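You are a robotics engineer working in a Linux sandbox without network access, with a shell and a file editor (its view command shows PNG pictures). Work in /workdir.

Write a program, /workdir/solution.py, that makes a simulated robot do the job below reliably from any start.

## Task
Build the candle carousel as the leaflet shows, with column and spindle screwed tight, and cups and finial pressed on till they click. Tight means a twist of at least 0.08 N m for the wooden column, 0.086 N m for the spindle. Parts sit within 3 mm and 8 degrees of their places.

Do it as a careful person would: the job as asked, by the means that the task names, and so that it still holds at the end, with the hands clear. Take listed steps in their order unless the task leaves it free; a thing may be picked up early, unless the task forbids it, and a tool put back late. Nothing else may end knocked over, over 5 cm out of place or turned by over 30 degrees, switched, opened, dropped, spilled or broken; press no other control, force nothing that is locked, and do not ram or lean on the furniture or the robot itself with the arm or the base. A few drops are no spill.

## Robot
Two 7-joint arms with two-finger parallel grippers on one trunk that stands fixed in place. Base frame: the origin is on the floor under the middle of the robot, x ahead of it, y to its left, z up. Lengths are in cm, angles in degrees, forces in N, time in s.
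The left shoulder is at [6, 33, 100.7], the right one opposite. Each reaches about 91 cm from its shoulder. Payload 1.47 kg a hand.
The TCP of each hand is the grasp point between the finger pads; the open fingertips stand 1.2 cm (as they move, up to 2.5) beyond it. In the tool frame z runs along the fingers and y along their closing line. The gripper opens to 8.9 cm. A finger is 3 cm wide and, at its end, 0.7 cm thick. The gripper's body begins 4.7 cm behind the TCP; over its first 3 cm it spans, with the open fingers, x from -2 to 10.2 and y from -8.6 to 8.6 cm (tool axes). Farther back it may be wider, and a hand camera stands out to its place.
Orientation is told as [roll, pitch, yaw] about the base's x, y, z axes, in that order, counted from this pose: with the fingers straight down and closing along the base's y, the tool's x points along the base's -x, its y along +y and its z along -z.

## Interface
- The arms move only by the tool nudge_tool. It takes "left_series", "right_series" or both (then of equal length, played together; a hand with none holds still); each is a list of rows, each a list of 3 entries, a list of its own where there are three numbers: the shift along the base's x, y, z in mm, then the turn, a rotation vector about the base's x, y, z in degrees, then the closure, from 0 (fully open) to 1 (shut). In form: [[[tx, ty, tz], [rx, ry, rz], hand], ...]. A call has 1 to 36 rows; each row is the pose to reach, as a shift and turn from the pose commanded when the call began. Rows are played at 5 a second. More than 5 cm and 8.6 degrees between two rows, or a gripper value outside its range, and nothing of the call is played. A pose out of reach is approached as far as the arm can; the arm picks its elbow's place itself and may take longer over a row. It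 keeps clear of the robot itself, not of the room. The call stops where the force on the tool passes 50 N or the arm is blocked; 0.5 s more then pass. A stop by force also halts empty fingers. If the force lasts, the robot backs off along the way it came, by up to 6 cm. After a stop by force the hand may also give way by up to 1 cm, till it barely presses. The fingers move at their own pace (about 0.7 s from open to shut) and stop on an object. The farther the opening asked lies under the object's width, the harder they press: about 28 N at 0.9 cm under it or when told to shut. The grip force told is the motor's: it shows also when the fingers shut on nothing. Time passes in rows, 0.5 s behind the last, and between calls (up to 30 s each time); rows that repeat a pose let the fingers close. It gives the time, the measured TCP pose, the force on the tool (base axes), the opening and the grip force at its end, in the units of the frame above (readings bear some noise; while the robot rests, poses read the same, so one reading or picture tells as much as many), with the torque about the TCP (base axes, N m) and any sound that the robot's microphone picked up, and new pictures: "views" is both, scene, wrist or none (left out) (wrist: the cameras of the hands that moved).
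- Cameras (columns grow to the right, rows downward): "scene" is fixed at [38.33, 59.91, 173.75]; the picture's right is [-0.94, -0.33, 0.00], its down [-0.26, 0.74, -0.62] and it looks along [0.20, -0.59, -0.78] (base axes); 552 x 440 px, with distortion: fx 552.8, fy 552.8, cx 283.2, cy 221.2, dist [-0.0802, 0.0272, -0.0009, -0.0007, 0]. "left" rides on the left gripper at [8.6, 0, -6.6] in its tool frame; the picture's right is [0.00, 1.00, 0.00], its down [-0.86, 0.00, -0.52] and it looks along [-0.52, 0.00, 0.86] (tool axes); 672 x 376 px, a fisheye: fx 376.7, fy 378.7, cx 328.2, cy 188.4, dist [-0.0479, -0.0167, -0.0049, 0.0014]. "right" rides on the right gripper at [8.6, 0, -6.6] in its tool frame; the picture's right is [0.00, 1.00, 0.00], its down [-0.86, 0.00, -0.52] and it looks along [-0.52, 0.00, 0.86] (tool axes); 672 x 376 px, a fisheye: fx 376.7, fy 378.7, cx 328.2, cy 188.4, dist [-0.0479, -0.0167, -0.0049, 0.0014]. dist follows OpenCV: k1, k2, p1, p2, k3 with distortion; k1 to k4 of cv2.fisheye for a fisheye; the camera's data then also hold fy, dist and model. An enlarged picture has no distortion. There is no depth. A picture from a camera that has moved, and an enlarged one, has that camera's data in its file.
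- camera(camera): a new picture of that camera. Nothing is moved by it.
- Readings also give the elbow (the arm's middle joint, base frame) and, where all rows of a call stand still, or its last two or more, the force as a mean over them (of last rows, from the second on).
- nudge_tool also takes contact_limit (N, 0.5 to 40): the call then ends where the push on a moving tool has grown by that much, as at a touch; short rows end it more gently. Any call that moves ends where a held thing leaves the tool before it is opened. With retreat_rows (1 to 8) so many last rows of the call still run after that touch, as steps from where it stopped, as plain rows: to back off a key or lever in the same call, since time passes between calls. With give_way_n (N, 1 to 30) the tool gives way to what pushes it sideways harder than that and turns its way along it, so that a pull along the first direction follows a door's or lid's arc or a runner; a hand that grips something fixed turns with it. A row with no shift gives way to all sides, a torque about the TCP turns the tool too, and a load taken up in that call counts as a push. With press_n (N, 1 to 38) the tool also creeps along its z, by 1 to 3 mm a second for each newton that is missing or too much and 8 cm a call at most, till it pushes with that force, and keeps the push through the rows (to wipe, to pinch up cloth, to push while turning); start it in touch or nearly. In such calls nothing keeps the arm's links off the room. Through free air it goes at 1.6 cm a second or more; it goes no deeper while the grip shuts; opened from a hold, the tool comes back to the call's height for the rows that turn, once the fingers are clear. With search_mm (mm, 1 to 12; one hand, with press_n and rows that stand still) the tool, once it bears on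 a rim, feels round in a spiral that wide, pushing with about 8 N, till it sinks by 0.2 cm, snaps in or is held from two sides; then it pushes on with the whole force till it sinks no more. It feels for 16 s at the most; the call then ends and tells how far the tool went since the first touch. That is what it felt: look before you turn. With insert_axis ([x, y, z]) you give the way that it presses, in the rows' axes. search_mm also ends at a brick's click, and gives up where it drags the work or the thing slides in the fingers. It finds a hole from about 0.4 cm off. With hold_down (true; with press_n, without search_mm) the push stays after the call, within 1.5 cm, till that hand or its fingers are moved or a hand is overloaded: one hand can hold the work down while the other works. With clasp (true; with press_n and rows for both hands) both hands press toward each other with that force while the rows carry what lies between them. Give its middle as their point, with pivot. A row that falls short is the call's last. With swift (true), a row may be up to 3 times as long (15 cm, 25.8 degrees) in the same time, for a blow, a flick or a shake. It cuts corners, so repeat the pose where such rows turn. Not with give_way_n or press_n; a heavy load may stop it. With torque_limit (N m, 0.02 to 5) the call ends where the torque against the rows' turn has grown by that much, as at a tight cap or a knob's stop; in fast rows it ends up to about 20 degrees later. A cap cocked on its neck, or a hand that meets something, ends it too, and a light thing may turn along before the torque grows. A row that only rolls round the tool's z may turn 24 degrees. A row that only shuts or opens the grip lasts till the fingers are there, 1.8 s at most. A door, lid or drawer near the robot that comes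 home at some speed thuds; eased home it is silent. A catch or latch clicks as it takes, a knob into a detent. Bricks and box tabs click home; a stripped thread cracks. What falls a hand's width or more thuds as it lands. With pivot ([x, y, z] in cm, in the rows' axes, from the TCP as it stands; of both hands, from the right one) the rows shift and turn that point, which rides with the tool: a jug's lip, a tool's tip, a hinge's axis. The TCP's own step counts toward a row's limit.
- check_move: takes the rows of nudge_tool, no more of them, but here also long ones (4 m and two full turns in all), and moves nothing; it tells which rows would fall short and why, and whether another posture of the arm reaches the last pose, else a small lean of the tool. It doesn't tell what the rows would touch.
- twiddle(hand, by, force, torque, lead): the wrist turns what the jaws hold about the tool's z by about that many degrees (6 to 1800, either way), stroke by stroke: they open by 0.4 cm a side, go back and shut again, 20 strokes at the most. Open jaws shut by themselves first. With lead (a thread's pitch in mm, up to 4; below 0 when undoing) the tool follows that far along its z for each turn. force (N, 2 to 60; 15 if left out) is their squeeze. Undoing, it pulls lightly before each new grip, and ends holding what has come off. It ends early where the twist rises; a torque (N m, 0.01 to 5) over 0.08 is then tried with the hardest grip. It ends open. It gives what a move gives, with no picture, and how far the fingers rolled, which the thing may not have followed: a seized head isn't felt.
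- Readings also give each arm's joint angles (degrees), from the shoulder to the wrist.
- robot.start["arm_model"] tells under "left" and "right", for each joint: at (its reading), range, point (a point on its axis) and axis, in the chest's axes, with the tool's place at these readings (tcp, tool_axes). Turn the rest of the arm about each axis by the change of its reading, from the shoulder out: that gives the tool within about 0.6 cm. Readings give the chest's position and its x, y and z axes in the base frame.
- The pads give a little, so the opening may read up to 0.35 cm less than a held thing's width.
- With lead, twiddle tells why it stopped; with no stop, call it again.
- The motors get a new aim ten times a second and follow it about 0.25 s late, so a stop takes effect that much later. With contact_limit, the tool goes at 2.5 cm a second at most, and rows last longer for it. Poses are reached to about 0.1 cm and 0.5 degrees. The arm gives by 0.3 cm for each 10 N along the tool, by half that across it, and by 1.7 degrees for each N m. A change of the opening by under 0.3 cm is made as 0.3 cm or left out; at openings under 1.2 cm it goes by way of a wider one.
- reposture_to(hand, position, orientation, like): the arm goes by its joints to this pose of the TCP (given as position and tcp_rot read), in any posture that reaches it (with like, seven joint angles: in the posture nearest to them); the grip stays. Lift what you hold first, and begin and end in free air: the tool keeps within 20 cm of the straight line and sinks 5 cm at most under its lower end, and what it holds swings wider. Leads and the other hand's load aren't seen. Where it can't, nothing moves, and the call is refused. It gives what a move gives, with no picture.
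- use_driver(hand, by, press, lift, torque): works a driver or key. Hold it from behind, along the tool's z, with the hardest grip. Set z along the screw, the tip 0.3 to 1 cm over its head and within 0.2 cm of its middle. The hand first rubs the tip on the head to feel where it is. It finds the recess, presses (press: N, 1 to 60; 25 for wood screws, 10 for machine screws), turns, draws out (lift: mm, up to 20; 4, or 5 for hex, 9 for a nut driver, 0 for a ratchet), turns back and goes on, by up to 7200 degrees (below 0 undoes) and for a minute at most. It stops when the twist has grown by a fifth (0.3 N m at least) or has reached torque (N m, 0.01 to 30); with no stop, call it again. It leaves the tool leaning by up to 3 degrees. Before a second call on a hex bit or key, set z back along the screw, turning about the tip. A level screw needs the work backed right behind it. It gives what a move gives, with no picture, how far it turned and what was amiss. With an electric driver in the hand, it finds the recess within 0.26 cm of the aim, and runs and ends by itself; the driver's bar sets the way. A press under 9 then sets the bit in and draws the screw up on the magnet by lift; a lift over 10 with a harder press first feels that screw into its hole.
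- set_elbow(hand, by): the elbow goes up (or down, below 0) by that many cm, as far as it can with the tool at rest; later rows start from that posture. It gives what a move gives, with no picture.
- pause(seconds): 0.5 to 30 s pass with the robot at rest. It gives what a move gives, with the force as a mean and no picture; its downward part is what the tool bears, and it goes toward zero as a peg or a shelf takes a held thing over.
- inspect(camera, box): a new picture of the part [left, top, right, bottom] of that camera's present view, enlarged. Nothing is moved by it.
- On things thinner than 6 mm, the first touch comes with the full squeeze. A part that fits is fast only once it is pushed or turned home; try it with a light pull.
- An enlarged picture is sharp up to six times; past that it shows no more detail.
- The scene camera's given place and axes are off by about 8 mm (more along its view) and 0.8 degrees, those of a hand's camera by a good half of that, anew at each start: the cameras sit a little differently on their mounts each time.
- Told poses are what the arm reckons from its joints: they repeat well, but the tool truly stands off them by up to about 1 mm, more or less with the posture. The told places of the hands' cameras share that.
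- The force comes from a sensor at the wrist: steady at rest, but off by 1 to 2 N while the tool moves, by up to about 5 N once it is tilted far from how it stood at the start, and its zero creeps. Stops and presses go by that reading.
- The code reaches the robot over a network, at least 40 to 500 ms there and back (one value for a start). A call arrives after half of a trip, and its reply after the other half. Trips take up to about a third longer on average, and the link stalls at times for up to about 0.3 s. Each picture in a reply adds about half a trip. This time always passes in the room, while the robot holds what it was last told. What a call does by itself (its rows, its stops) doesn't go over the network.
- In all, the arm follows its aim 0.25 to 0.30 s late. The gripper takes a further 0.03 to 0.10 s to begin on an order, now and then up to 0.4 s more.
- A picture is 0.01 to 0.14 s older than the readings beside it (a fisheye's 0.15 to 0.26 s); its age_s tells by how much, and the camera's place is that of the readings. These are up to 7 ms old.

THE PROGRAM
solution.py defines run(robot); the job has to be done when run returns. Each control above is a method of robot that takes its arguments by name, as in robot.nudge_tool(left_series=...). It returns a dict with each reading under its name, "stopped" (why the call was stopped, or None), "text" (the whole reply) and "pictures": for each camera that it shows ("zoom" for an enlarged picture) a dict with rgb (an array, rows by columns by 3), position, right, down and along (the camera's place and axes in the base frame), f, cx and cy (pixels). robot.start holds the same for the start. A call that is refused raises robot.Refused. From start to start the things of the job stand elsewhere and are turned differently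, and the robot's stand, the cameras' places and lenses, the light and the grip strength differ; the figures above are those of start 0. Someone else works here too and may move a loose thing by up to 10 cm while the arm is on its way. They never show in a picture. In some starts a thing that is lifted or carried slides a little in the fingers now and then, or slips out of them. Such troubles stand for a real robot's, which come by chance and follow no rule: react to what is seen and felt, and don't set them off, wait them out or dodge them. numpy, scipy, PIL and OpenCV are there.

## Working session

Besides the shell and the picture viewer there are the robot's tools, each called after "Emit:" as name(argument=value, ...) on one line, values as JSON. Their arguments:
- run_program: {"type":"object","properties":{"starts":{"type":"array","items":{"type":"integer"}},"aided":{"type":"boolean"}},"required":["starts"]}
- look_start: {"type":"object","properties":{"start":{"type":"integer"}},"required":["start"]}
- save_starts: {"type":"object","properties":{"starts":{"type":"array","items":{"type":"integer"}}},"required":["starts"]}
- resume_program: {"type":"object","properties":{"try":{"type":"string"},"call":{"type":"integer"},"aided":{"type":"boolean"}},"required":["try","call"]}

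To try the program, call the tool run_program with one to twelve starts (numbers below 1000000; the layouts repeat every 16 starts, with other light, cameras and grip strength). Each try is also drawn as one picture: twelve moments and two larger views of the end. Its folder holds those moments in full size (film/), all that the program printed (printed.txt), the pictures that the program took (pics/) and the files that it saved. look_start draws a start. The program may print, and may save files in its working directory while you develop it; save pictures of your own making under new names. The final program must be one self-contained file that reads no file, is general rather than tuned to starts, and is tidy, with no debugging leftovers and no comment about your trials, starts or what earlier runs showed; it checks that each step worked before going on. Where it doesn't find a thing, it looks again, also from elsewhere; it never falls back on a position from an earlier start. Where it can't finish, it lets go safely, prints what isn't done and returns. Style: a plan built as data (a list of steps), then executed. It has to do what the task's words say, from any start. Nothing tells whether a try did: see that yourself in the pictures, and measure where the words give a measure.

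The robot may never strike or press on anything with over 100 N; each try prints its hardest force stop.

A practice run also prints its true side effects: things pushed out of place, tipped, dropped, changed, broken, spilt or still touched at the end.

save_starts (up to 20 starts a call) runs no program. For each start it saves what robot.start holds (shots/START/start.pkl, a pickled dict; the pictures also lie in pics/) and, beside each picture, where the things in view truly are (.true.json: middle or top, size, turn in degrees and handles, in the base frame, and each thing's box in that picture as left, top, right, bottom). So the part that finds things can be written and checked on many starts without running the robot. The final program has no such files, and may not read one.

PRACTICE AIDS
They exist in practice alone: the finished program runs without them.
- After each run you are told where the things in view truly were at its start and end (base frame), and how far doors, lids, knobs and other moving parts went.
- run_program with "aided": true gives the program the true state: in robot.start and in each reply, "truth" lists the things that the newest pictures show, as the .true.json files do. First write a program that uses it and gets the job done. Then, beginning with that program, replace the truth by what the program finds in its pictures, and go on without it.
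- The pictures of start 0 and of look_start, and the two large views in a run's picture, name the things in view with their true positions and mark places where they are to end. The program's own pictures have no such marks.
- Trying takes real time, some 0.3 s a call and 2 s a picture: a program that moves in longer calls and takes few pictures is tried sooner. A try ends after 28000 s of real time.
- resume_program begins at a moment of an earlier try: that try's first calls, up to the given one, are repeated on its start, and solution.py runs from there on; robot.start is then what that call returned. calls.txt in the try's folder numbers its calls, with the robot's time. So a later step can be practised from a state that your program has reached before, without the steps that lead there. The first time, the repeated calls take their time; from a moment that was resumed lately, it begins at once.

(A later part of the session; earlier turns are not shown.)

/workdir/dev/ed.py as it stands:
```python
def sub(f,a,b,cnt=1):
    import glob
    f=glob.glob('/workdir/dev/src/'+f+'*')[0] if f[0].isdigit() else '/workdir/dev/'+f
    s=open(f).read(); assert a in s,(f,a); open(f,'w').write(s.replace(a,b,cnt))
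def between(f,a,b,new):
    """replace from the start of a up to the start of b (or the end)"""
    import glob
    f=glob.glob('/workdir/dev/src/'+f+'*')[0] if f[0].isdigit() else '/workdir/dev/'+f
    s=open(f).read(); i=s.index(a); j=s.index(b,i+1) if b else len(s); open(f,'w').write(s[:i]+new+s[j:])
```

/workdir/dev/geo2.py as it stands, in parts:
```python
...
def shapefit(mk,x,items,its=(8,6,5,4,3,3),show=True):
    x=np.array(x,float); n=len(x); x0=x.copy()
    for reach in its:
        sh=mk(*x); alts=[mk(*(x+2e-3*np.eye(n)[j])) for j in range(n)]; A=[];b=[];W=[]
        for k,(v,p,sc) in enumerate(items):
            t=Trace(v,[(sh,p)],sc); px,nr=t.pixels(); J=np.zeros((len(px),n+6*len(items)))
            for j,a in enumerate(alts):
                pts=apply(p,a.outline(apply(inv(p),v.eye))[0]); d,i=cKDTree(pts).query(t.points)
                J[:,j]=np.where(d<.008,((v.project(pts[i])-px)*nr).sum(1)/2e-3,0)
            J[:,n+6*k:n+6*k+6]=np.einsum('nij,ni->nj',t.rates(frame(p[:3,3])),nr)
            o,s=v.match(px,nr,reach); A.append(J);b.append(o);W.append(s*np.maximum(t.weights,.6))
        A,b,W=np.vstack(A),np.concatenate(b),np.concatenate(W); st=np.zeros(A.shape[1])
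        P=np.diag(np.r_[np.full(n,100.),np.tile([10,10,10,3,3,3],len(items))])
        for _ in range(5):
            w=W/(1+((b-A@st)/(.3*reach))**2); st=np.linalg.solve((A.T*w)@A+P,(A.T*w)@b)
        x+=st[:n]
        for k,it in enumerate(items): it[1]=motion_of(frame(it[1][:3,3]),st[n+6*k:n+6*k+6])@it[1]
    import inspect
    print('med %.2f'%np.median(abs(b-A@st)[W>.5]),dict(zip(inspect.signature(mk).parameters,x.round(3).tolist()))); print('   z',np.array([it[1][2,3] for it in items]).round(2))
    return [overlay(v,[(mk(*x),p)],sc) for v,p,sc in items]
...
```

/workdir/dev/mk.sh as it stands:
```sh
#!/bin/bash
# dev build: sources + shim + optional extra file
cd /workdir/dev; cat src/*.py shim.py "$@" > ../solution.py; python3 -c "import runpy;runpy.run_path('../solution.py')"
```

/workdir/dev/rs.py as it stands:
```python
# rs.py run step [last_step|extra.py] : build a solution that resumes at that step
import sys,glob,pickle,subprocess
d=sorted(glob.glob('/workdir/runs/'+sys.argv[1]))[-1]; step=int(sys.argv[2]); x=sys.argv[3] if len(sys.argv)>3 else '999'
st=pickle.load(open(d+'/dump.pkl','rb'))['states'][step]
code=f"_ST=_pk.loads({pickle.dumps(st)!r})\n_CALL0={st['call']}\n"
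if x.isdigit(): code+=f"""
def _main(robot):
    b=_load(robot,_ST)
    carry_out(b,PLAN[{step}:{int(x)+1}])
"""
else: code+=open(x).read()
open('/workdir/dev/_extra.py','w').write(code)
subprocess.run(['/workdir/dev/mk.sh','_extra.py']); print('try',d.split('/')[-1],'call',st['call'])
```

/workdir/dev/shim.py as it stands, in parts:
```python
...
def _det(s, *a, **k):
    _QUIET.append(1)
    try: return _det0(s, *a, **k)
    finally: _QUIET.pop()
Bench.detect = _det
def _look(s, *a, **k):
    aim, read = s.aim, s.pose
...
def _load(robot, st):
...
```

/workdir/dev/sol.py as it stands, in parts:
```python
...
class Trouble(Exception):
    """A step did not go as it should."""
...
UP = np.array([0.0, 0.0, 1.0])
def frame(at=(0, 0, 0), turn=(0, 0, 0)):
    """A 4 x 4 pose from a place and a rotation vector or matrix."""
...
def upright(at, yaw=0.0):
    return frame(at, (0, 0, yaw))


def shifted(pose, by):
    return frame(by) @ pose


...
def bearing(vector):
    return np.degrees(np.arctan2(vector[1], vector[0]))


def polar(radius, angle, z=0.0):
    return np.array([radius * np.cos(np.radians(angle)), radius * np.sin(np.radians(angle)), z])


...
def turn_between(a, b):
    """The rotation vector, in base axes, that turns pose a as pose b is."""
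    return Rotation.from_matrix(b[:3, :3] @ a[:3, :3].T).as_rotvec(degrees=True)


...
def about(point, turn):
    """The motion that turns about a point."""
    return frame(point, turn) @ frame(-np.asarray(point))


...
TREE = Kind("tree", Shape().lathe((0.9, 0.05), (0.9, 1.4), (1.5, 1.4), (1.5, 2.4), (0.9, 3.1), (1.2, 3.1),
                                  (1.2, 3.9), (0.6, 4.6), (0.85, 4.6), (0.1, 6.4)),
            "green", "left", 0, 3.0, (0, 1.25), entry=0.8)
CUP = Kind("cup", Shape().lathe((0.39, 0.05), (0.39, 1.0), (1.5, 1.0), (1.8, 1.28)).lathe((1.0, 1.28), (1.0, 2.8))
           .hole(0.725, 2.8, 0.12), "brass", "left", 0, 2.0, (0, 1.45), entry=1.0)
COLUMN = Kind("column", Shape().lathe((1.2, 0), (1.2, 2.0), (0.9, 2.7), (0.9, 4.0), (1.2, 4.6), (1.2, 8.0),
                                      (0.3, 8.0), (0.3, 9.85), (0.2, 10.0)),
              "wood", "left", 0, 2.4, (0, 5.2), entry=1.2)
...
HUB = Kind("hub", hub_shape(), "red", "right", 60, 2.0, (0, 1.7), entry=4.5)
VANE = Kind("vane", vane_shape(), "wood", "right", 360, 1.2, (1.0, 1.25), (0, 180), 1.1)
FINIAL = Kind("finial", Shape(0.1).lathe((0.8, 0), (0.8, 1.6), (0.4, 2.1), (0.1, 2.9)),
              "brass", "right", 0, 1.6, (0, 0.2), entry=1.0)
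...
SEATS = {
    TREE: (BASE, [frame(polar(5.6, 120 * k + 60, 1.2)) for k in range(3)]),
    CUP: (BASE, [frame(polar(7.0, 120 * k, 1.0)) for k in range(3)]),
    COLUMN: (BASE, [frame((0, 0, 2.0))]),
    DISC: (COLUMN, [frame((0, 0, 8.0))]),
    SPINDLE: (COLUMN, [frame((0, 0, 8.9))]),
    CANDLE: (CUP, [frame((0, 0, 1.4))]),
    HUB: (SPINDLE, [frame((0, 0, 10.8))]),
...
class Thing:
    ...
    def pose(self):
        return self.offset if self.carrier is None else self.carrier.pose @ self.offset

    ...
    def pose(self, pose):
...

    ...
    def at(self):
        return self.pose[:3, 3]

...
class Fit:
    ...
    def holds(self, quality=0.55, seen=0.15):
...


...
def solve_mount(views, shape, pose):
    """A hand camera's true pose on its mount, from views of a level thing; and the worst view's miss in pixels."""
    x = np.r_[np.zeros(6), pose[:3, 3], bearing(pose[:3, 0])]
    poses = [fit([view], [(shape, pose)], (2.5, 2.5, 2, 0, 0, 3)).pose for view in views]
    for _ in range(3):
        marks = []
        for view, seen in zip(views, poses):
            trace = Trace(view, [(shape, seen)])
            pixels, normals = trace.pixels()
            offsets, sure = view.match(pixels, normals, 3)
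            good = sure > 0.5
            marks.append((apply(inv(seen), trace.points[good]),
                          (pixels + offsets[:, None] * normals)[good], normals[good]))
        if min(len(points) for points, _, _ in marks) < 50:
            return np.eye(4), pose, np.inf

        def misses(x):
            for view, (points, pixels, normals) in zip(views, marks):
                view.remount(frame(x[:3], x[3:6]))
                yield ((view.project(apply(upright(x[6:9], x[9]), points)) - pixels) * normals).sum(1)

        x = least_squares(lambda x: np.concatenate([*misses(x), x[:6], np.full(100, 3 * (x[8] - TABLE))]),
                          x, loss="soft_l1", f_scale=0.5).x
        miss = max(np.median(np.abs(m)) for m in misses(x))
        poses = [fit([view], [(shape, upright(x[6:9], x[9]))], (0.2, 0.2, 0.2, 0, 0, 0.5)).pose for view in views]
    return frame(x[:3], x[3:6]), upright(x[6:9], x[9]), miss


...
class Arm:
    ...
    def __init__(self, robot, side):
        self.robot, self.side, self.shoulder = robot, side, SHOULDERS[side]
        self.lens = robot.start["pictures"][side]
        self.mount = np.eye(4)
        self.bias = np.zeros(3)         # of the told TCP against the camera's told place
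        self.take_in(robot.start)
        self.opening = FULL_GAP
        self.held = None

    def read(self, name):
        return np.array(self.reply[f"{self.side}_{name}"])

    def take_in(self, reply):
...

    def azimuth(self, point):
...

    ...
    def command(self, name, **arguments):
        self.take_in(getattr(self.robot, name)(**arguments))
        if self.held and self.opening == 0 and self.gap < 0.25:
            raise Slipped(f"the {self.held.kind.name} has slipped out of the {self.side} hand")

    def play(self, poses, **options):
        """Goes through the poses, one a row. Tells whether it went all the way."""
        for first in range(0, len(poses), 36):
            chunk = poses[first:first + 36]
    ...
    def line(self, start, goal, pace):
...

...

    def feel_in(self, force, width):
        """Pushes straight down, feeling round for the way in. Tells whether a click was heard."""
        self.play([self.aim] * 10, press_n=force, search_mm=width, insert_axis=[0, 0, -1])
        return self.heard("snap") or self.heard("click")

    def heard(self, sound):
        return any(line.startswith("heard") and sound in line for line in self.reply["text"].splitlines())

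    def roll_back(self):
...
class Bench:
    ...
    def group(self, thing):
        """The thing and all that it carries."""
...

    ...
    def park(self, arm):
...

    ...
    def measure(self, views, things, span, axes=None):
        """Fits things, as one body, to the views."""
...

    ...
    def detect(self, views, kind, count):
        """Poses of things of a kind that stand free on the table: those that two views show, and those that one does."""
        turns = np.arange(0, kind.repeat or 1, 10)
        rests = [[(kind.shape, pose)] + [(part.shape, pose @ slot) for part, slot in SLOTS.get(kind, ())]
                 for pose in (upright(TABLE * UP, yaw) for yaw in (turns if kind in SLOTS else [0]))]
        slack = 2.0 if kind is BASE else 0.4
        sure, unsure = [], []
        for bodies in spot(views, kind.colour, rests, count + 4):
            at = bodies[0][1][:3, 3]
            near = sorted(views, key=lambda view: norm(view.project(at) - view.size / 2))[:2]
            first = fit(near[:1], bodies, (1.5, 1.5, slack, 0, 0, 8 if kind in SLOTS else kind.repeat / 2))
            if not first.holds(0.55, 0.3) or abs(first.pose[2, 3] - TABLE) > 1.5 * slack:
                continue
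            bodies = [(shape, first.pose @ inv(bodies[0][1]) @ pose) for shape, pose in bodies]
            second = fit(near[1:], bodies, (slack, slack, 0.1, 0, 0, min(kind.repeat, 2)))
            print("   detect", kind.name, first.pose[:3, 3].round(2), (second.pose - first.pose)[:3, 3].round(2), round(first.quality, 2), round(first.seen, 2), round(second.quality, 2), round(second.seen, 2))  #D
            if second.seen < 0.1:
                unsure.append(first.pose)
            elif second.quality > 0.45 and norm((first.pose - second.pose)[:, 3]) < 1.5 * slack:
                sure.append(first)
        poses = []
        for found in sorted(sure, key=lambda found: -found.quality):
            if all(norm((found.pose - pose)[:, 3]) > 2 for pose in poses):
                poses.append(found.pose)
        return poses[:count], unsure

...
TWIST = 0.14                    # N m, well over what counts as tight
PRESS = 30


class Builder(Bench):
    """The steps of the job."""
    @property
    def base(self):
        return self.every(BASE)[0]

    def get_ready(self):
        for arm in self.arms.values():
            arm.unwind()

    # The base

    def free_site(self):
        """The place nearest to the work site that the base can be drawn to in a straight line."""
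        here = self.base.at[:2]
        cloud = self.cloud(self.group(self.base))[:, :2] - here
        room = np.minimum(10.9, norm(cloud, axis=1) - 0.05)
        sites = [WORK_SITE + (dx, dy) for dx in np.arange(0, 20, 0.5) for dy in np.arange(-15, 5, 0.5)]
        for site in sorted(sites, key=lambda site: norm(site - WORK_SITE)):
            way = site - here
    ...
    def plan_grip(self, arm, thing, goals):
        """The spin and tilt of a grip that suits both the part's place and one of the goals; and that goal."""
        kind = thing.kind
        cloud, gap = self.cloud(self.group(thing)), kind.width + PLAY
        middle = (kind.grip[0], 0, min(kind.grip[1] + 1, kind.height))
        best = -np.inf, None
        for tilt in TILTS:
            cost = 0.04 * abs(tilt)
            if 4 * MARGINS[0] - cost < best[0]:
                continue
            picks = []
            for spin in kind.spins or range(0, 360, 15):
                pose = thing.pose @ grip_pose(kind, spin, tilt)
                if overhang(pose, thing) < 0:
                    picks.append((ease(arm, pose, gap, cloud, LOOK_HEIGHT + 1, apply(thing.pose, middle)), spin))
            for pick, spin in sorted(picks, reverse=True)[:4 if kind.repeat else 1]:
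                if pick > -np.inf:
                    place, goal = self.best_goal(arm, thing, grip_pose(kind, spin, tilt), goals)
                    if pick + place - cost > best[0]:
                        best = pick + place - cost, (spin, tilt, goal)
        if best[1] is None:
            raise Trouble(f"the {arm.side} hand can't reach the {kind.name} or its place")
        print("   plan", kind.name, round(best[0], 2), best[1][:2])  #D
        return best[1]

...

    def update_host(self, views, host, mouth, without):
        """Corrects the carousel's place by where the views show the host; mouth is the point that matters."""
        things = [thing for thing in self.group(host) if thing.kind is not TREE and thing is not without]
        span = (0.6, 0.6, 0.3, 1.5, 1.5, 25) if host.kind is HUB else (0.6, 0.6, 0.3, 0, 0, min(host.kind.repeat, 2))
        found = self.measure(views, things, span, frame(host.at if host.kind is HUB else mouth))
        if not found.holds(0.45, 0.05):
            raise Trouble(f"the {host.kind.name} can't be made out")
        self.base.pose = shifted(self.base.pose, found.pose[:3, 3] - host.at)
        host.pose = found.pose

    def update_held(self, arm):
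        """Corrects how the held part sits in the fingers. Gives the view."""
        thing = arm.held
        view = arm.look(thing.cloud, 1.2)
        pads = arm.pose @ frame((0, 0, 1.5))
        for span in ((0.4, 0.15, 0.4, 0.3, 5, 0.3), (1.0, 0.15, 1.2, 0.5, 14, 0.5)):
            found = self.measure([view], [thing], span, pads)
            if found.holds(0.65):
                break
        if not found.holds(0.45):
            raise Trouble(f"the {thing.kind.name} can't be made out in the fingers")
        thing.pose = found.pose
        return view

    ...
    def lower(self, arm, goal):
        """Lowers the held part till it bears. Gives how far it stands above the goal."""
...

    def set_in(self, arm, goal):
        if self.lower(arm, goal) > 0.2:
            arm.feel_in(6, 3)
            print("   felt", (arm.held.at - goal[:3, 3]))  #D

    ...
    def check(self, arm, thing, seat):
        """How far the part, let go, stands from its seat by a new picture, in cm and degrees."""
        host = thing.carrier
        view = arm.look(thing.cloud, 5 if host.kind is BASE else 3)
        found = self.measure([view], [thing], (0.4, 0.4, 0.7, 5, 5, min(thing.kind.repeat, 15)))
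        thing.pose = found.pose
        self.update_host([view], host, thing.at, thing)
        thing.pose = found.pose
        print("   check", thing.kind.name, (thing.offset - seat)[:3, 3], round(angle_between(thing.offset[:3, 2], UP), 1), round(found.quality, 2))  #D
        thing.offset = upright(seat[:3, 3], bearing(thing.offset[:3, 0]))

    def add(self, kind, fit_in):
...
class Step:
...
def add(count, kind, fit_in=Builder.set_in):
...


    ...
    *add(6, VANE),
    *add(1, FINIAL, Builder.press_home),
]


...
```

View /workdir/pics/m.png

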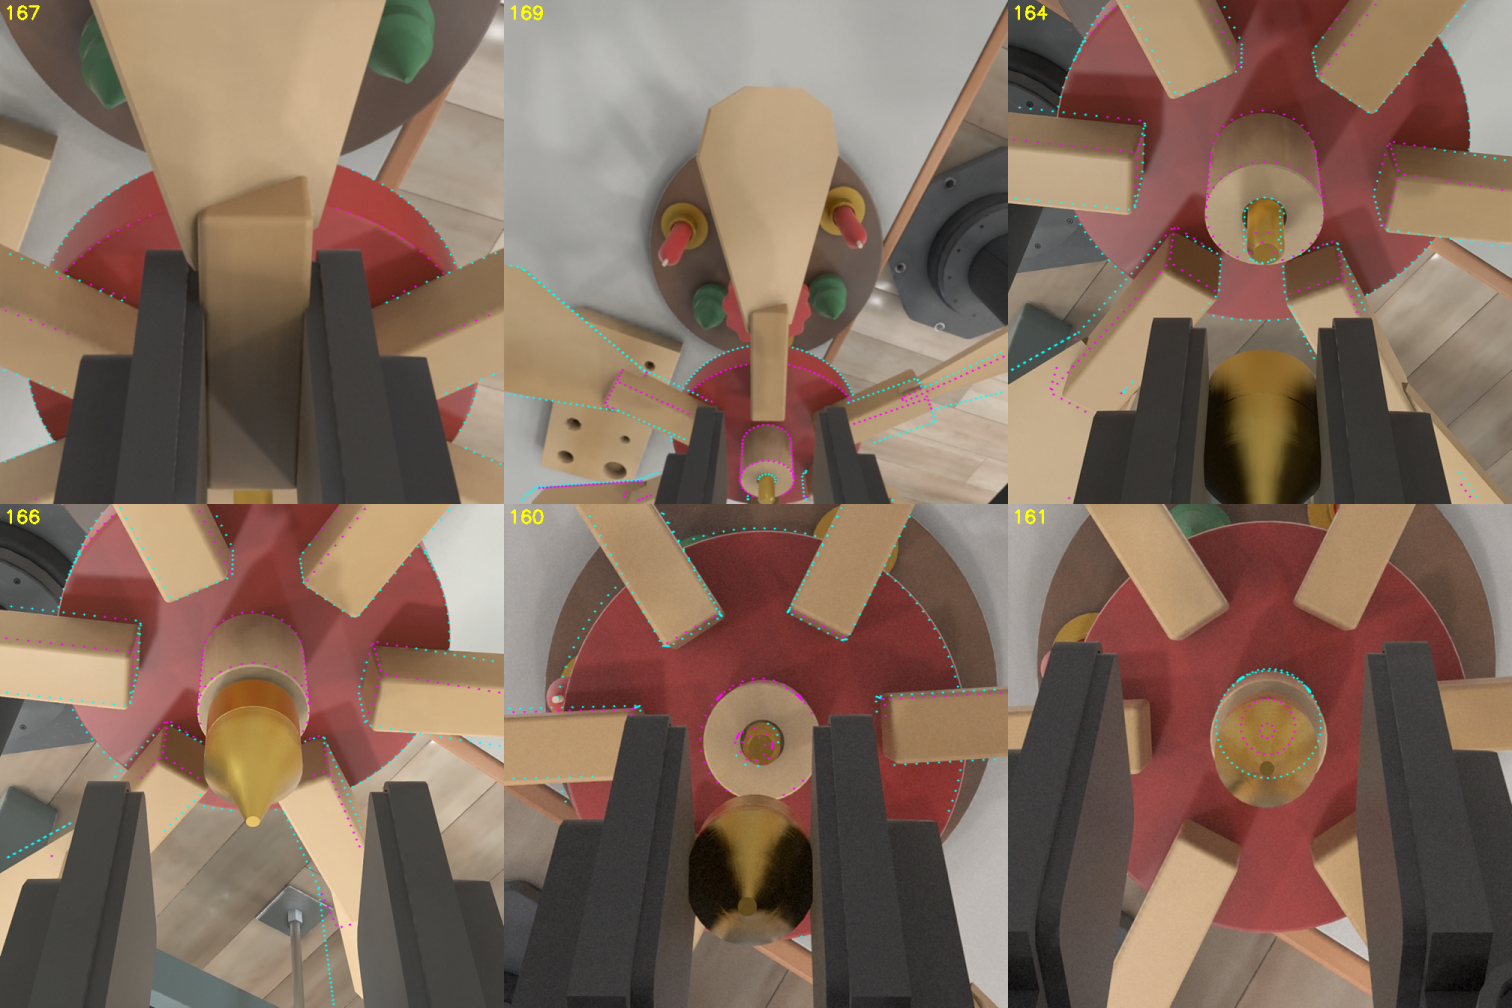

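```bash
cd /workdir && grep -h twidd runs/013_start{0,2}/printed.txt | cut -c1-520; ./lg 013_start0 'step 13' 330 | head -24; ls runs/013_start0; cat runs/013_start0/*.txt | grep -v '^ ' | head -5
```

```text
  #154 twidd by=1800 lead=1.0 torque=0.14 t 419.5 [59.96, -3.58, 83.77] [-0.6, -0.1, 33.8] F [0.7, 0.0, 0.1] T [0.01, 0.1, 0.01] g 3.57 fingers rolled: 1029.0 strokes: 8 stopped: the twist at the wrist rose to the torque asked for q [15, 46, 28, 76, -23, 62, -100]
  #193 twidd by=1800 lead=1.0 torque=0.14 t 588.0 [60.0, -3.6, 96.59] [0.1, -0.2, -26.5] F [0.5, 0.3, 0.7] T [-0.02, 0.08, 0.01] g 2.48 fingers rolled: 1070.0 strokes: 7 q [14, 43, 36, 62, -24, 82, -161]
  #194 twidd by=1800 lead=1.0 torque=0.14 t 656.2 [60.02, -3.51, 96.23] [-0.2, -0.8, -26.7] F [0.2, 0.5, 0.6] T [-0.07, 0.02, 0.01] g 2.48 fingers rolled: 1080.0 strokes: 7 q [13, 42, 36, 64, -24, 80, -161]
  #195 twidd by=1800 lead=1.0 torque=0.14 t 675.2 [59.97, -3.58, 96.21] [-0.1, 0.7, 129.8] F [0.2, 0.3, 0.5] T [-0.04, 0.02, 0.0] g 2.48 fingers rolled: 10.0 strokes: 2 stopped: the twist at the wrist rose to the torque asked for q [28, 38, 10, 64, -6, 77, -13]
  #167 twidd by=1800 lead=1.0 torque=0.14 t 504.5 [59.64, -2.26, 83.94] [-0.5, -0.5, 21.5] F [0.1, -0.4, -0.1] T [0.05, 0.03, -0.01] g 3.56 fingers rolled: 1028.0 strokes: 8 stopped: the twist at the wrist rose to the torque asked for q [11, 45, 32, 80, -25, 62, -112]
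  #207 twidd by=1800 lead=1.0 torque=0.14 t 683.8 [59.61, -2.43, 96.89] [0.4, -0.4, -27.7] F [-0.2, -0.5, 0.1] T [0.07, -0.02, -0.01] g 2.48 fingers rolled: 1080.0 strokes: 7 q [11, 41, 37, 66, -24, 80, -162]
  #208 twidd by=1800 lead=1.0 torque=0.14 t 751.7 [59.46, -2.26, 96.73] [-0.7, -0.4, -28.2] F [-0.1, -0.7, 0.1] T [0.1, -0.01, -0.01] g 2.48 fingers rolled: 1080.0 strokes: 7 q [10, 40, 37, 68, -23, 79, -163]
  #209 twidd by=1800 lead=1.0 torque=0.14 t 771.7 [59.47, -2.26, 96.74] [0.3, 0.6, 137.6] F [-0.2, -0.5, 0.1] T [0.07, -0.03, -0.01] g 2.48 fingers rolled: 1.0 strokes: 2 stopped: the twist at the wrist rose to the torque asked for q [27, 35, 10, 68, -6, 76, -6]
== step 13 cup 3 call 124 real 293 cpu 11
 plan cup 3.62 (150,0)
 #125 nudge left_se=23 t 287.3 [70.03,22.96,83.15] [0.0,0.0,-123.3] F [0.4,-0.3,0.7] T [0.05,0.06,0.01] g 4.52 q [12,43,-4,78,3,60,64]
 fit88 v[36] cup [70.06 23.07 75.33] d [0.04 0.13 0.13] [-0.2 0.1 -0.] q 0.94 seen 1.00 
 #127 nudge left_se=1 t 288.7 [69.99,23.06,83.28] [0.0,0.0,-123.3] F [0.0,-0.3,0.5] T [0.04,0.01,0.0] g 3.33 q [12,43,-4,78,3,60,64]
 #128 nudge left_se=8 contact=6 t 291.0 [69.97,23.04,79.23] [-0.1,-0.1,-123.3] F [0.2,0.0,0.7] T [0.02,0.03,0.01] g 3.33 q [12,46,-4,79,3,55,64]
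 #129 nudge left_se=2 t 292.2 [69.98,23.06,79.25] [0.1,-0.2,-123.3] F [0.0,0.0,0.1] T [0.0,0.03,0.0] g 1.97 q [12,46,-4,79,4,55,64]
 #130 nudge left_se=5 t 293.9 [70.01,23.08,81.8] [0.1,-0.1,-123.3] F [0.6,0.2,-0.4] T [-0.01,0.09,0.01] g 1.97 q [12,44,-4,78,4,58,64]
 #131 nudge left_se=31 t 300.9 [55.33,-8.66,81.77] [0.0,0.1,135.6] F [0.2,0.1,0.1] T [-0.01,0.03,0.01] g 1.97 q [28,45,17,79,-14,58,4]
 fit89 v[37] cup [55.39 -8.66 77.73] d [-0.04 -0.02 0.08] [0. -0.3 0.] q 0.98 seen 0.59 
 fit90 v[38,37] base [60.46 -3.99 74.04] d [0.09 -0.01 0.] [0. -0. -0.3] q 0.82 seen 0.36 TRUE dxy [0.06 -0.09] z [74.0,77.2] yaw -89.0 tilt 0
 #134 nudge left_se=7 t 303.6 [56.94,-10.02,81.84] [-0.4,0.4,135.6] F [0.1,0.1,-0.1] T [-0.01,0.0,0.0] g 1.97 q [30,49,17,71,-15,61,3]
 #135 nudge left_se=1 t 304.5 [56.99,-10.11,81.84] [0.0,0.2,135.6] F [0.5,0.2,-0.1] T [-0.01,0.08,0.01] g 1.97 q [30,50,17,70,-14,62,3]
 #136 nudge left_se=17 contact=3 t 307.6 [57.03,-10.11,79.92] [0.0,0.2,135.6] F [0.9,0.1,0.6] T [0.05,0.04,0.01] g 1.97 stopped in row 13 (left touch q [30,51,16,71,-15,60,3]
 lowered [0.06 -0.02 0.87]
 #137 nudge left_se=10 press_n=30 search_=2 insert_=[0,0,-1] t 310.8 [57.1,-10.16,79.28] [0.0,-0.1,135.8] F [0.1,0.6,0.5] T [-0.05,-0.01,0.0] g 1.97 the left tool went since the first touch: [0.09,-0.05,-0.62] stopped in row 10 (left hand): it sank and bears again,or is held from two sides; the commanded pose is now the measured
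 pressed False [0.12 -0.06 0.23]
 #138 nudge left_se=2 t 312.1 [57.1,-10.16,79.28] [0.0,-0.1,135.8] F [-0.1,0.4,0.4] T [-0.04,-0.01,0.01] g 3.26 q [30,52,16,70,-15,60,3]
 #139 nudge left_se=8 t 314.4 [57.17,-10.21,83.24] [0.0,-0.1,135.8] F [0.4,-0.2,0.4] T [0.03,0.07,0.0] g 3.26 q [30,49,17,68,-14,64,3]
 fit91 v[39] cup [57.04 -10.07 75.54] d [-0.1 0.08 0.3] [0.8 3.2 0.] q 0.94 seen 1.00 
 fit92 v[39] base [60.5 -4. 74.11] d [0.04 -0.02 0.07] [0. -0. 0.3] q 0.86 seen 0.18 TRUE dxy [0.09 -0.11] z [74.0,77.2] yaw -89.0 tilt 0
 check cup [-0.04 0.05 0.45] 3.8 0.94
== step 14 column call 140 real 329 cpu 13
 plan column 4.79 (75,0)
calls.txt
dump.pkl
film
film.png
pics
printed.txt
solution.py
1 3.7 s reposture_to
2 7.3 s reposture_to
3 13.6 s nudge_tool
4 13.7 s inspect
5 17.3 s nudge_tool
```

```bash
cd /workdir && grep -h 'press_n=30' runs/013_start*/printed.txt | sed 's/, /,/g' | cut -c55-520; grep -h -B2 'press_n=30' runs/013_start*/printed.txt | grep -o ' t [0-9.]*' | paste - - 
cat > /tmp/e1.py <<'E'
_CALL0=137
def _main(robot):
    b=_load(robot,_ST); a=b.arms['left']; a.opening=0
    for k in range(2):
        if a.feel_in(36,1): break
E
python3 dev/rs.py 013_start0 13 /tmp/e1.py
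```

```text
0,0,-1] t 245.5 [67.4,-3.82,78.99] [-0.1,9.1,151.3] F [0.2,0.2,1.6] T [0.03,0.06,0.03] g 1.97 the left tool went since the first touch: [0.06,-0.02,-0.95] heard: snap stopped in row 10 (left hand): it sank and bears again,or is held from two sides; the commanded pose is now the measured one q [23,55,14,67,-15,50,10]
0,0,-1] t 277.2 [56.79,2.05,78.79] [-0.2,-0.3,150.7] F [0.7,0.2,0.5] T [0.05,0.09,0.01] g 2.04 the left tool went since the first touch: [0.04,0.03,-0.97] heard: snap stopped in row 10 (left hand): it sank and bears again,or is held from two sides; the commanded pose is now the measured one q [19,38,15,96,-12,48,10]
0,0,-1] t 310.8 [57.1,-10.16,79.28] [0.0,-0.1,135.8] F [0.1,0.6,0.5] T [-0.05,-0.01,0.0] g 1.97 the left tool went since the first touch: [0.09,-0.05,-0.62] stopped in row 10 (left hand): it sank and bears again,or is held from two sides; the commanded pose is now the measured one q [30,52,16,70,-15,60,3]
0,0,-1] t 1140.9 [59.01,-3.6,102.56] [0.4,37.0,-149.3] F [1.0,-3.6,8.2] T [0.0,-0.1,-0.04] g 1.6 the right tool went since the first touch: [-0.04,0.03,-0.01] q [0,3,29,120,-2,20,0]
0,0,-1] t 335.4 [67.13,-4.14,79.04] [0.4,9.7,149.2] F [0.1,-0.1,0.4] T [-0.01,0.0,-0.01] g 1.97 the left tool went since the first touch: [0.05,-0.03,-0.88] heard: snap stopped in row 10 (left hand): it sank and bears again,or is held from two sides; the commanded pose is now the measured one q [17,57,24,67,-25,51,12]
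0,0,-1] t 371.0 [56.79,2.21,78.8] [0.3,-0.5,149.0] F [0.4,0.8,1.6] T [-0.04,-0.02,0.01] g 2.04 the left tool went since the first touch: [0.09,-0.06,-0.94] heard: snap stopped in row 10 (left hand): it sank and bears again,or is held from two sides; the commanded pose is now the measured one q [10,40,26,96,-21,50,13]
0,0,-1] t 410.5 [56.51,-10.0,78.82] [0.0,-0.7,133.8] F [-1.1,0.8,1.4] T [-0.05,-0.09,0.0] g 1.97 the left tool went since the first touch: [0.03,-0.04,-0.95] heard: snap stopped in row 10 (left hand): it sank and bears again,or is held from two sides; the commanded pose is now the measured one q [24,54,25,71,-23,61,6]
0,0,-1] t 299.9 [66.6,-5.77,79.01] [0.1,9.3,158.5] F [0.2,-0.5,0.8] T [0.12,0.1,0.0] g 1.95 the left tool went since the first touch: [0.02,-0.02,-0.93] heard: snap stopped in row 10 (left hand): it sank and bears again,or is held from two sides; the commanded pose is now the measured one q [23,57,16,65,-19,52,21]
0,0,-1] t 336.2 [59.12,3.84,78.81] [0.0,0.7,158.5] F [-0.3,-0.4,0.3] T [0.09,0.06,0.0] g 1.95 the left tool went since the first touch: [0.04,-0.02,-0.93] heard: snap stopped in row 10 (left hand): it sank and bears again,or is held from two sides; the commanded pose is now the measured one q [13,39,19,94,-16,48,17]
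0,0,-1] t 374.7 [54.58,-7.41,78.81] [0.1,-0.1,142.9] F [0.1,0.6,0.8] T [0.09,0.01,-0.02] g 1.95 the left tool went since the first touch: [0.08,-0.08,-1.24] heard: snap stopped in row 10 (left hand): it sank and bears again,or is held from two sides; the commanded pose is now the measured one q [24,45,21,84,-19,54,13]
0,0,-1] t 1293.4 [59.25,-2.33,101.84] [0.2,1.2,-144.2] F [-0.9,0.3,0.8] T [-0.06,0.05,-0.01] g 1.55 the right tool went since the first touch: [-0.17,-0.19,-1.08] heard: snap stopped in row 10 (right hand): it sank and bears again,or is held from two sides; the commanded pose is now the measured one q [22,28,11,72,-5,80,-3]
 t 241.7	 t 245.5
 t 273.8	 t 277.2
 t 307.6	 t 310.8
 t 1123.3	 t 1140.9
 t 330.6	 t 335.4
 t 367.0	 t 371.0
 t 405.8	 t 410.5
 t 295.2	 t 299.9
 t 332.2	 t 336.2
 t 370.9	 t 374.7
 t 1286.0	 t 1293.4
try 013_start0 call 124
```

Emit:
resume_program(try="013_start0", call=137, aided=true)

```text
start 0: the program ran to its end; ended at 345 s after 2 calls; force stops 0; side effects: carousel cup3 is still touched; picture: runs/014_start0/film.png
truly, at the start (base frame, cm): carousel base middle [70.4, -8.4, 75.6], turned -88.0 degrees; slim candle middle [74.9, 12.8, 78.4], turned -93.0 degrees; wooden tree middle [60.4, 8.6, 77.2], turned -83.0 degrees; slim candle middle [75.1, 17.7, 78.4], turned -93.0 degrees; wooden tree middle [54.3, 17.0, 77.2], turned -115.0 degrees; slim candle middle [75.4, 22.7, 78.4], turned -93.0 degrees; wooden tree middle [61.5, 18.3, 77.2], turned -76.0 degrees; scalloped disc middle [82.1, -35.3, 74.4], turned -90.0 degrees; vane hub middle [74.1, -25.7, 75.7], turned -88.0 degrees; vane middle [56.6, -44.4, 76.6], turned -81.0 degrees; vane middle [62.1, -43.5, 76.6], turned -81.0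 degrees; vane middle [67.5, -42.7, 76.6], turned -81.0 degrees; vane middle [54.8, -32.9, 76.6], turned 99.0 degrees; vane middle [60.3, -32.1, 76.6], turned 99.0 degrees; vane middle [65.7, -31.2, 76.6], turned 99.0 degrees; candle cup middle [69.5, 13.0, 76.6], turned -93.0 degrees
truly, at the end (base frame, cm): carousel base middle [60.4, -3.9, 75.6], turned -89.0 degrees; slim candle middle [74.9, 12.8, 78.4], turned -93.0 degrees; wooden tree middle [54.8, -4.0, 78.4], turned -51.0 degrees; slim candle middle [75.1, 17.7, 78.4], turned -93.0 degrees; wooden tree middle [63.1, 1.0, 78.4], turned -129.0 degrees; slim candle middle [75.4, 22.7, 78.4], turned -93.0 degrees; wooden tree middle [63.3, -8.7, 78.4], turned -89.0 degrees; scalloped disc middle [82.1, -35.3, 74.4], turned -90.0 degrees; vane hub middle [74.1, -25.7, 75.7], turned -88.0 degrees; vane middle [56.6, -44.4, 76.6], turned -81.0 degrees; vane middle [62.1, -43.5, 76.6], turned -81.0 degrees; vane middle [67.5, -42.7, 76.6], turned -81.0 degrees; vane middle [54.8, -32.9, 76.6], turned 99.0 degrees; vane middle [60.3, -32.1, 76.6], turned 99.0 degrees; vane middle [65.7, -31.2, 76.6], turned 99.0 degrees; candle cup middle [67.4, -3.8, 76.4], turned -178.0 degrees
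```

```bash
cd /workdir && ./lg 014_start0 . 330
```

```text
 #138 nudge left_se=10 press_n=36 search_=1 insert_=[0,0,-1] t 328.1 [57.1,-10.16,79.34] [-0.1,0.3,137.0] F [-0.2,0.7,6.9] T [-0.06,0.06,0.0] g 1.97 the left tool went since the first touch: [0.0,0.01,0.05] q [30,52,15,71,-14,59,4]
 #139 nudge left_se=10 press_n=36 search_=1 insert_=[0,0,-1] t 344.9 [57.07,-10.15,79.34] [-0.2,0.7,135.6] F [2.1,-1.2,7.6] T [-0.08,0.04,0.0] g 1.97 the left tool went since the first touch: [-0.02,0.01,0.0] q [30,51,15,72,-14,58,3]
== end real 52 cpu 1 pics 0 
```

```bash
cd /workdir && cat > /tmp/push.py <<'E'
def push(a, levels):
    out = polar(1, a.azimuth(a.pose[:3,3]))
    C = np.diag([.015,.015,.03]) + .012*(np.outer(out,UP)+np.outer(UP,out))
    start = a.pose
    for lv in levels:
        miss = lv*UP - a.read('wrist_force')
        goal = frame(a.aim[:3,3] - C@miss, (frame(turn=turn_between(a.pose,start)) @ a.aim)[:3,:3])
        a.play([goal]*3)
        print('      give', (a.pose-a.aim)[:3,3], turn_between(a.aim,a.pose))
E
cat /tmp/push.py > /tmp/e1.py; cat >> /tmp/e1.py <<'E'
_CALL0=137
def _main(robot):
    b=_load(robot,_ST); a=b.arms['left']; a.opening=0
    push(a,(6,12,18,24,30,36,36,18,3,0))
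E
python3 dev/rs.py 013_start0 13 /tmp/e1.py
```

```text
try 013_start0 call 124
```

Emit:
resume_program(try="013_start0", call=137, aided=true)

```text
start 0: the program ran to its end; ended at 324 s after 10 calls; force stops 0; side effects: carousel cup3 is still touched; picture: runs/015_start0/film.png
truly, at the start (base frame, cm): carousel base middle [70.4, -8.4, 75.6], turned -88.0 degrees; slim candle middle [74.9, 12.8, 78.4], turned -93.0 degrees; wooden tree middle [60.4, 8.6, 77.2], turned -83.0 degrees; slim candle middle [75.1, 17.7, 78.4], turned -93.0 degrees; wooden tree middle [54.3, 17.0, 77.2], turned -115.0 degrees; slim candle middle [75.4, 22.7, 78.4], turned -93.0 degrees; wooden tree middle [61.5, 18.3, 77.2], turned -76.0 degrees; scalloped disc middle [82.1, -35.3, 74.4], turned -90.0 degrees; vane hub middle [74.1, -25.7, 75.7], turned -88.0 degrees; vane middle [56.6, -44.4, 76.6], turned -81.0 degrees; vane middle [62.1, -43.5, 76.6], turned -81.0 degrees; vane middle [67.5, -42.7, 76.6], turned -81.0 degrees; vane middle [54.8, -32.9, 76.6], turned 99.0 degrees; vane middle [60.3, -32.1, 76.6], turned 99.0 degrees; vane middle [65.7, -31.2, 76.6], turned 99.0 degrees; candle cup middle [69.5, 13.0, 76.6], turned -93.0 degrees
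truly, at the end (base frame, cm): carousel base middle [60.4, -3.9, 75.6], turned -89.0 degrees; slim candle middle [74.9, 12.8, 78.4], turned -93.0 degrees; wooden tree middle [54.7, -4.0, 78.4], turned -52.0 degrees; slim candle middle [75.1, 17.7, 78.4], turned -93.0 degrees; wooden tree middle [63.1, 1.0, 78.4], turned -129.0 degrees; slim candle middle [75.4, 22.7, 78.4], turned -93.0 degrees; wooden tree middle [63.3, -8.7, 78.4], turned -89.0 degrees; scalloped disc middle [82.1, -35.3, 74.4], turned -90.0 degrees; vane hub middle [74.1, -25.7, 75.7], turned -88.0 degrees; vane middle [56.6, -44.4, 76.6], turned -81.0 degrees; vane middle [62.1, -43.5, 76.6], turned -81.0 degrees; vane middle [67.5, -42.7, 76.6], turned -81.0 degrees; vane middle [54.8, -32.9, 76.6], turned 99.0 degrees; vane middle [60.3, -32.1, 76.6], turned 99.0 degrees; vane middle [65.7, -31.2, 76.6], turned 99.0 degrees; candle cup middle [67.4, -3.8, 76.4], turned -178.0 degrees
```

```bash
cd /workdir && ./lg 015_start0 . 150
```

```text
 #138 nudge left_se=3 t 312.1 [57.1,-10.16,79.29] [0.0,0.0,135.8] F [-1.5,1.9,3.8] T [0.0,0.04,0.01] g 1.97 q [30,52,16,70,-15,60,3]
 give [0.05 -0.05 0.17] [-0.07 -0.07 -0.]
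 #139 nudge left_se=3 t 313.3 [57.09,-10.15,79.29] [0.0,0.1,135.8] F [-1.8,1.5,5.9] T [0.03,0.07,0.01] g 1.97 q [30,52,16,70,-15,60,3]
 give [0.14 -0.13 0.44] [-0.21 -0.22 0.]
 #140 nudge left_se=3 t 314.6 [57.07,-10.14,79.3] [0.0,0.5,135.8] F [0.0,0.0,9.5] T [0.01,0.06,0.01] g 1.97 q [30,52,16,71,-15,59,3]
 give [0.25 -0.24 0.84] [-0.63 -0.65 0.]
 #141 nudge left_se=3 t 315.9 [57.08,-10.15,79.29] [-0.1,0.2,135.8] F [0.4,-0.3,14.6] T [-0.02,0.07,0.01] g 1.97 q [30,52,16,71,-15,59,3]
 give [0.4 -0.36 1.27] [-0.76 -0.93 -0.]
 #142 nudge left_se=3 t 317.2 [57.1,-10.16,79.28] [0.0,-0.1,135.9] F [1.1,-0.7,19.1] T [0.0,0.02,0.01] g 1.97 q [30,52,16,70,-15,60,3]
 give [0.55 -0.49 1.72] [-0.76 -0.93 0.1]
 #143 nudge left_se=3 t 318.6 [56.98,-10.04,78.79] [0.0,-0.1,135.9] F [1.5,-1.3,19.1] T [0.07,0.08,0.03] g 1.97 heard: snap q [30,52,16,71,-15,59,3]
 give [0.57 -0.49 1.72] [-0.76 -0.93 0.2]
 #144 nudge left_se=3 t 319.9 [56.98,-10.04,78.79] [0.0,0.1,135.9] F [1.2,-0.9,25.1] T [0.12,0.15,0.01] g 1.97 q [30,52,16,71,-15,59,4]
 give [0.7 -0.6 2.2] [-0.91 -1.07 0.3]
 #145 nudge left_se=3 t 321.1 [56.98,-10.04,78.79] [0.0,0.1,135.9] F [1.1,-0.2,22.8] T [0.07,0.1,0.0] g 1.97 q [30,52,16,71,-15,59,4]
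 give [0.62 -0.53 1.97] [-1.05 -1.22 0.4]
 #146 nudge left_se=3 t 322.4 [56.99,-10.05,78.79] [0.0,-0.4,135.6] F [0.9,0.0,16.3] T [-0.02,-0.04,0.07] g 1.97 q [30,52,16,70,-15,60,3]
 give [0.43 -0.38 1.36] [-0.84 -1. 0.2]
 #147 nudge left_se=3 t 323.7 [57.0,-10.06,78.79] [0.0,-0.6,135.6] F [0.7,0.3,11.0] T [-0.06,-0.02,-0.01] g 1.97 q [30,53,16,70,-15,60,3]
 give [0.28 -0.27 0.87] [-0.49 -0.64 0.]
== end real 22 cpu 1 pics 0 
```

```bash
cd /workdir/dev && cat > t.py <<'E'
from ed import *
sub('20','SPINDLE: (COLUMN, [frame((0, 0, 8.9))])','SPINDLE: (COLUMN, [frame((0, 0, 9.05))])')
sub('20','CANDLE: (CUP, [frame((0, 0, 1.4))])','CANDLE: (CUP, [frame((0, 0, 1.25))])')
sub('40','''    def feel_in(self, force, width):
        """Pushes straight down, feeling round for the way in. Tells whether a click was heard."""
        self.play([self.aim] * 10, press_n=force, search_mm=width, insert_axis=[0, 0, -1])
        return self.heard("snap") or self.heard("click")

    def heard(self, sound):
        return any(line.startswith("heard") and sound in line for line in self.reply["text"].splitlines())
''','''    def feel_in(self, width):
        """Pushes lightly down, feeling round by so many mm for the way in."""
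        self.play([self.aim] * 10, press_n=6, search_mm=width, insert_axis=[0, 0, -1])
        self.ease_off()

    def push(self, force, axes):
        """One step toward pushing straight down with that force, giving way sideways and keeping the axes."""
        felt = self.read("wrist_force")
        out = self.pose[:3, 3] - self.shoulder
        sag = polar((7 - out[2]) / norm(out[:2]), bearing(out), 1)
        shift = 0.08 * (felt[2] - force) * sag + 0.018 * felt * [1, 1, 0]
        self.play([shifted(about(self.aim[:3, 3], turn_between(self.pose, axes)) @ self.aim, shift)] * 3)

    def ease_off(self):
        axes = self.pose
        for _ in range(5):
            if self.read("wrist_force")[2] > 3:
                self.push(max(self.read("wrist_force")[2] - 15, 0), axes)
        self.aim = self.pose
''')
sub('40','''        self.take_in(getattr(self.robot, name)(**arguments))
''','''        try:
            self.take_in(getattr(self.robot, name)(**arguments))
        except self.robot.Refused as refusal:
            raise Trouble(f"the robot refused a move: {refusal}") from None
        sounds = "".join(line for line in self.reply["text"].splitlines() if line.startswith("heard"))
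        self.clicks += "snap" in sounds or "click" in sounds
''')
sub('40','''        self.held = None

''','''        self.held = None
        self.clicks = 0

''')
sub('60','first.holds(0.55, 0.3)','first.holds(0.35 if kind is FINIAL else 0.55, 0.3)')
sub('60','second.quality > 0.45','second.quality > (0.3 if kind is FINIAL else 0.45)')
between('70','    def update_host','    def update_held','''    def update_host(self, views, host, mouth, without):
        """Corrects the carousel's place by where the views show the host; mouth is the point that matters."""
        riders = [thing for thing in self.group(host) if thing is not without]
        firm = [thing for thing in riders if thing.kind not in (TREE, VANE)]
        if host.kind is HUB:
            host.pose = self.measure(views, riders, (0.6, 0.6, 0.3, 0, 0, 25)).pose
            found = self.measure(views, firm, (0.2, 0.2, 0.3, 1, 1, 0.5))
        else:
            found = self.measure(views, firm, (0.6, 0.6, 0.3, 0, 0, min(host.kind.repeat, 2)), frame(mouth))
        if not found.holds(0.4, 0.05):
            raise Trouble(f"the {host.kind.name} can't be made out")
        seat = host.carrier.pose @ SEATS[HUB][1][0] if host.kind is HUB else host.pose
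        self.base.pose = shifted(self.base.pose, (found.pose - seat)[:3, 3])
        host.pose = found.pose

''')
between('70','    def set_in','        pose = thing.pose\n','''    def set_in(self, arm, goal, rest=0.0):
        """Lowers the held part into its seat, where it rests so far above the goal."""
        if self.lower(arm, goal) > rest + 0.35:
            arm.feel_in(3)
            print("   felt", (arm.held.at - goal[:3, 3]))  #D

    def press_home(self, arm, goal):
        self.lower(arm, goal)
        axes, clicks = arm.pose, arm.clicks
        for force in (5, 8, 12, 17, 22, 26, 30, 34, 38, 42):
            if force == 12 and arm.held.at[2] - goal[2, 3] > 0.7:
                arm.feel_in(2)
                print("   felt", (arm.held.at - goal[:3, 3]))  #D
            arm.push(force, axes)
            if arm.clicks > clicks:
                arm.push(force, axes)
                break
        arm.ease_off()
        print("   pressed", force, (arm.held.at - goal[:3, 3]))  #D

    def screw_tight(self, arm, goal):
        thing = arm.held
        self.set_in(arm, goal, 0.3 if thing.kind is COLUMN else 0.65)
''')
sub('70','for _ in range(3):\n            arm.command("twiddle"','for _ in range(5):\n            arm.command("twiddle"')
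sub('70','''        thing.offset = upright(seat[:3, 3], bearing(thing.offset[:3, 0]))
''','''        thing.offset = upright(seat[:3, 3], bearing(thing.offset[:3, 0])) @ frame(turn=(0, 2.7 * (thing.kind is VANE), 0))
''')
sub('70','PRESS = 30\n','')
sub('70','''    *add(1, FINIAL, Builder.press_home),
''','''    *add(1, FINIAL, Builder.press_home),
    Step("hands clear", Builder.stand_back),
''')
sub('70','''    # The base
''','''    def stand_back(self):
        for arm in self.arms.values():
            self.park(arm)

    # The base
''')
sub('shim.py','''    finally:
        _pk.dump(''','''    finally:
        for c in ('left', 'right', 'scene'): _TRUTH['end' + c] = robot.camera(camera=c).get('truth')
        _pk.dump(''')
E
python3 t.py && ./mk.sh
```

```text
(no output)
```

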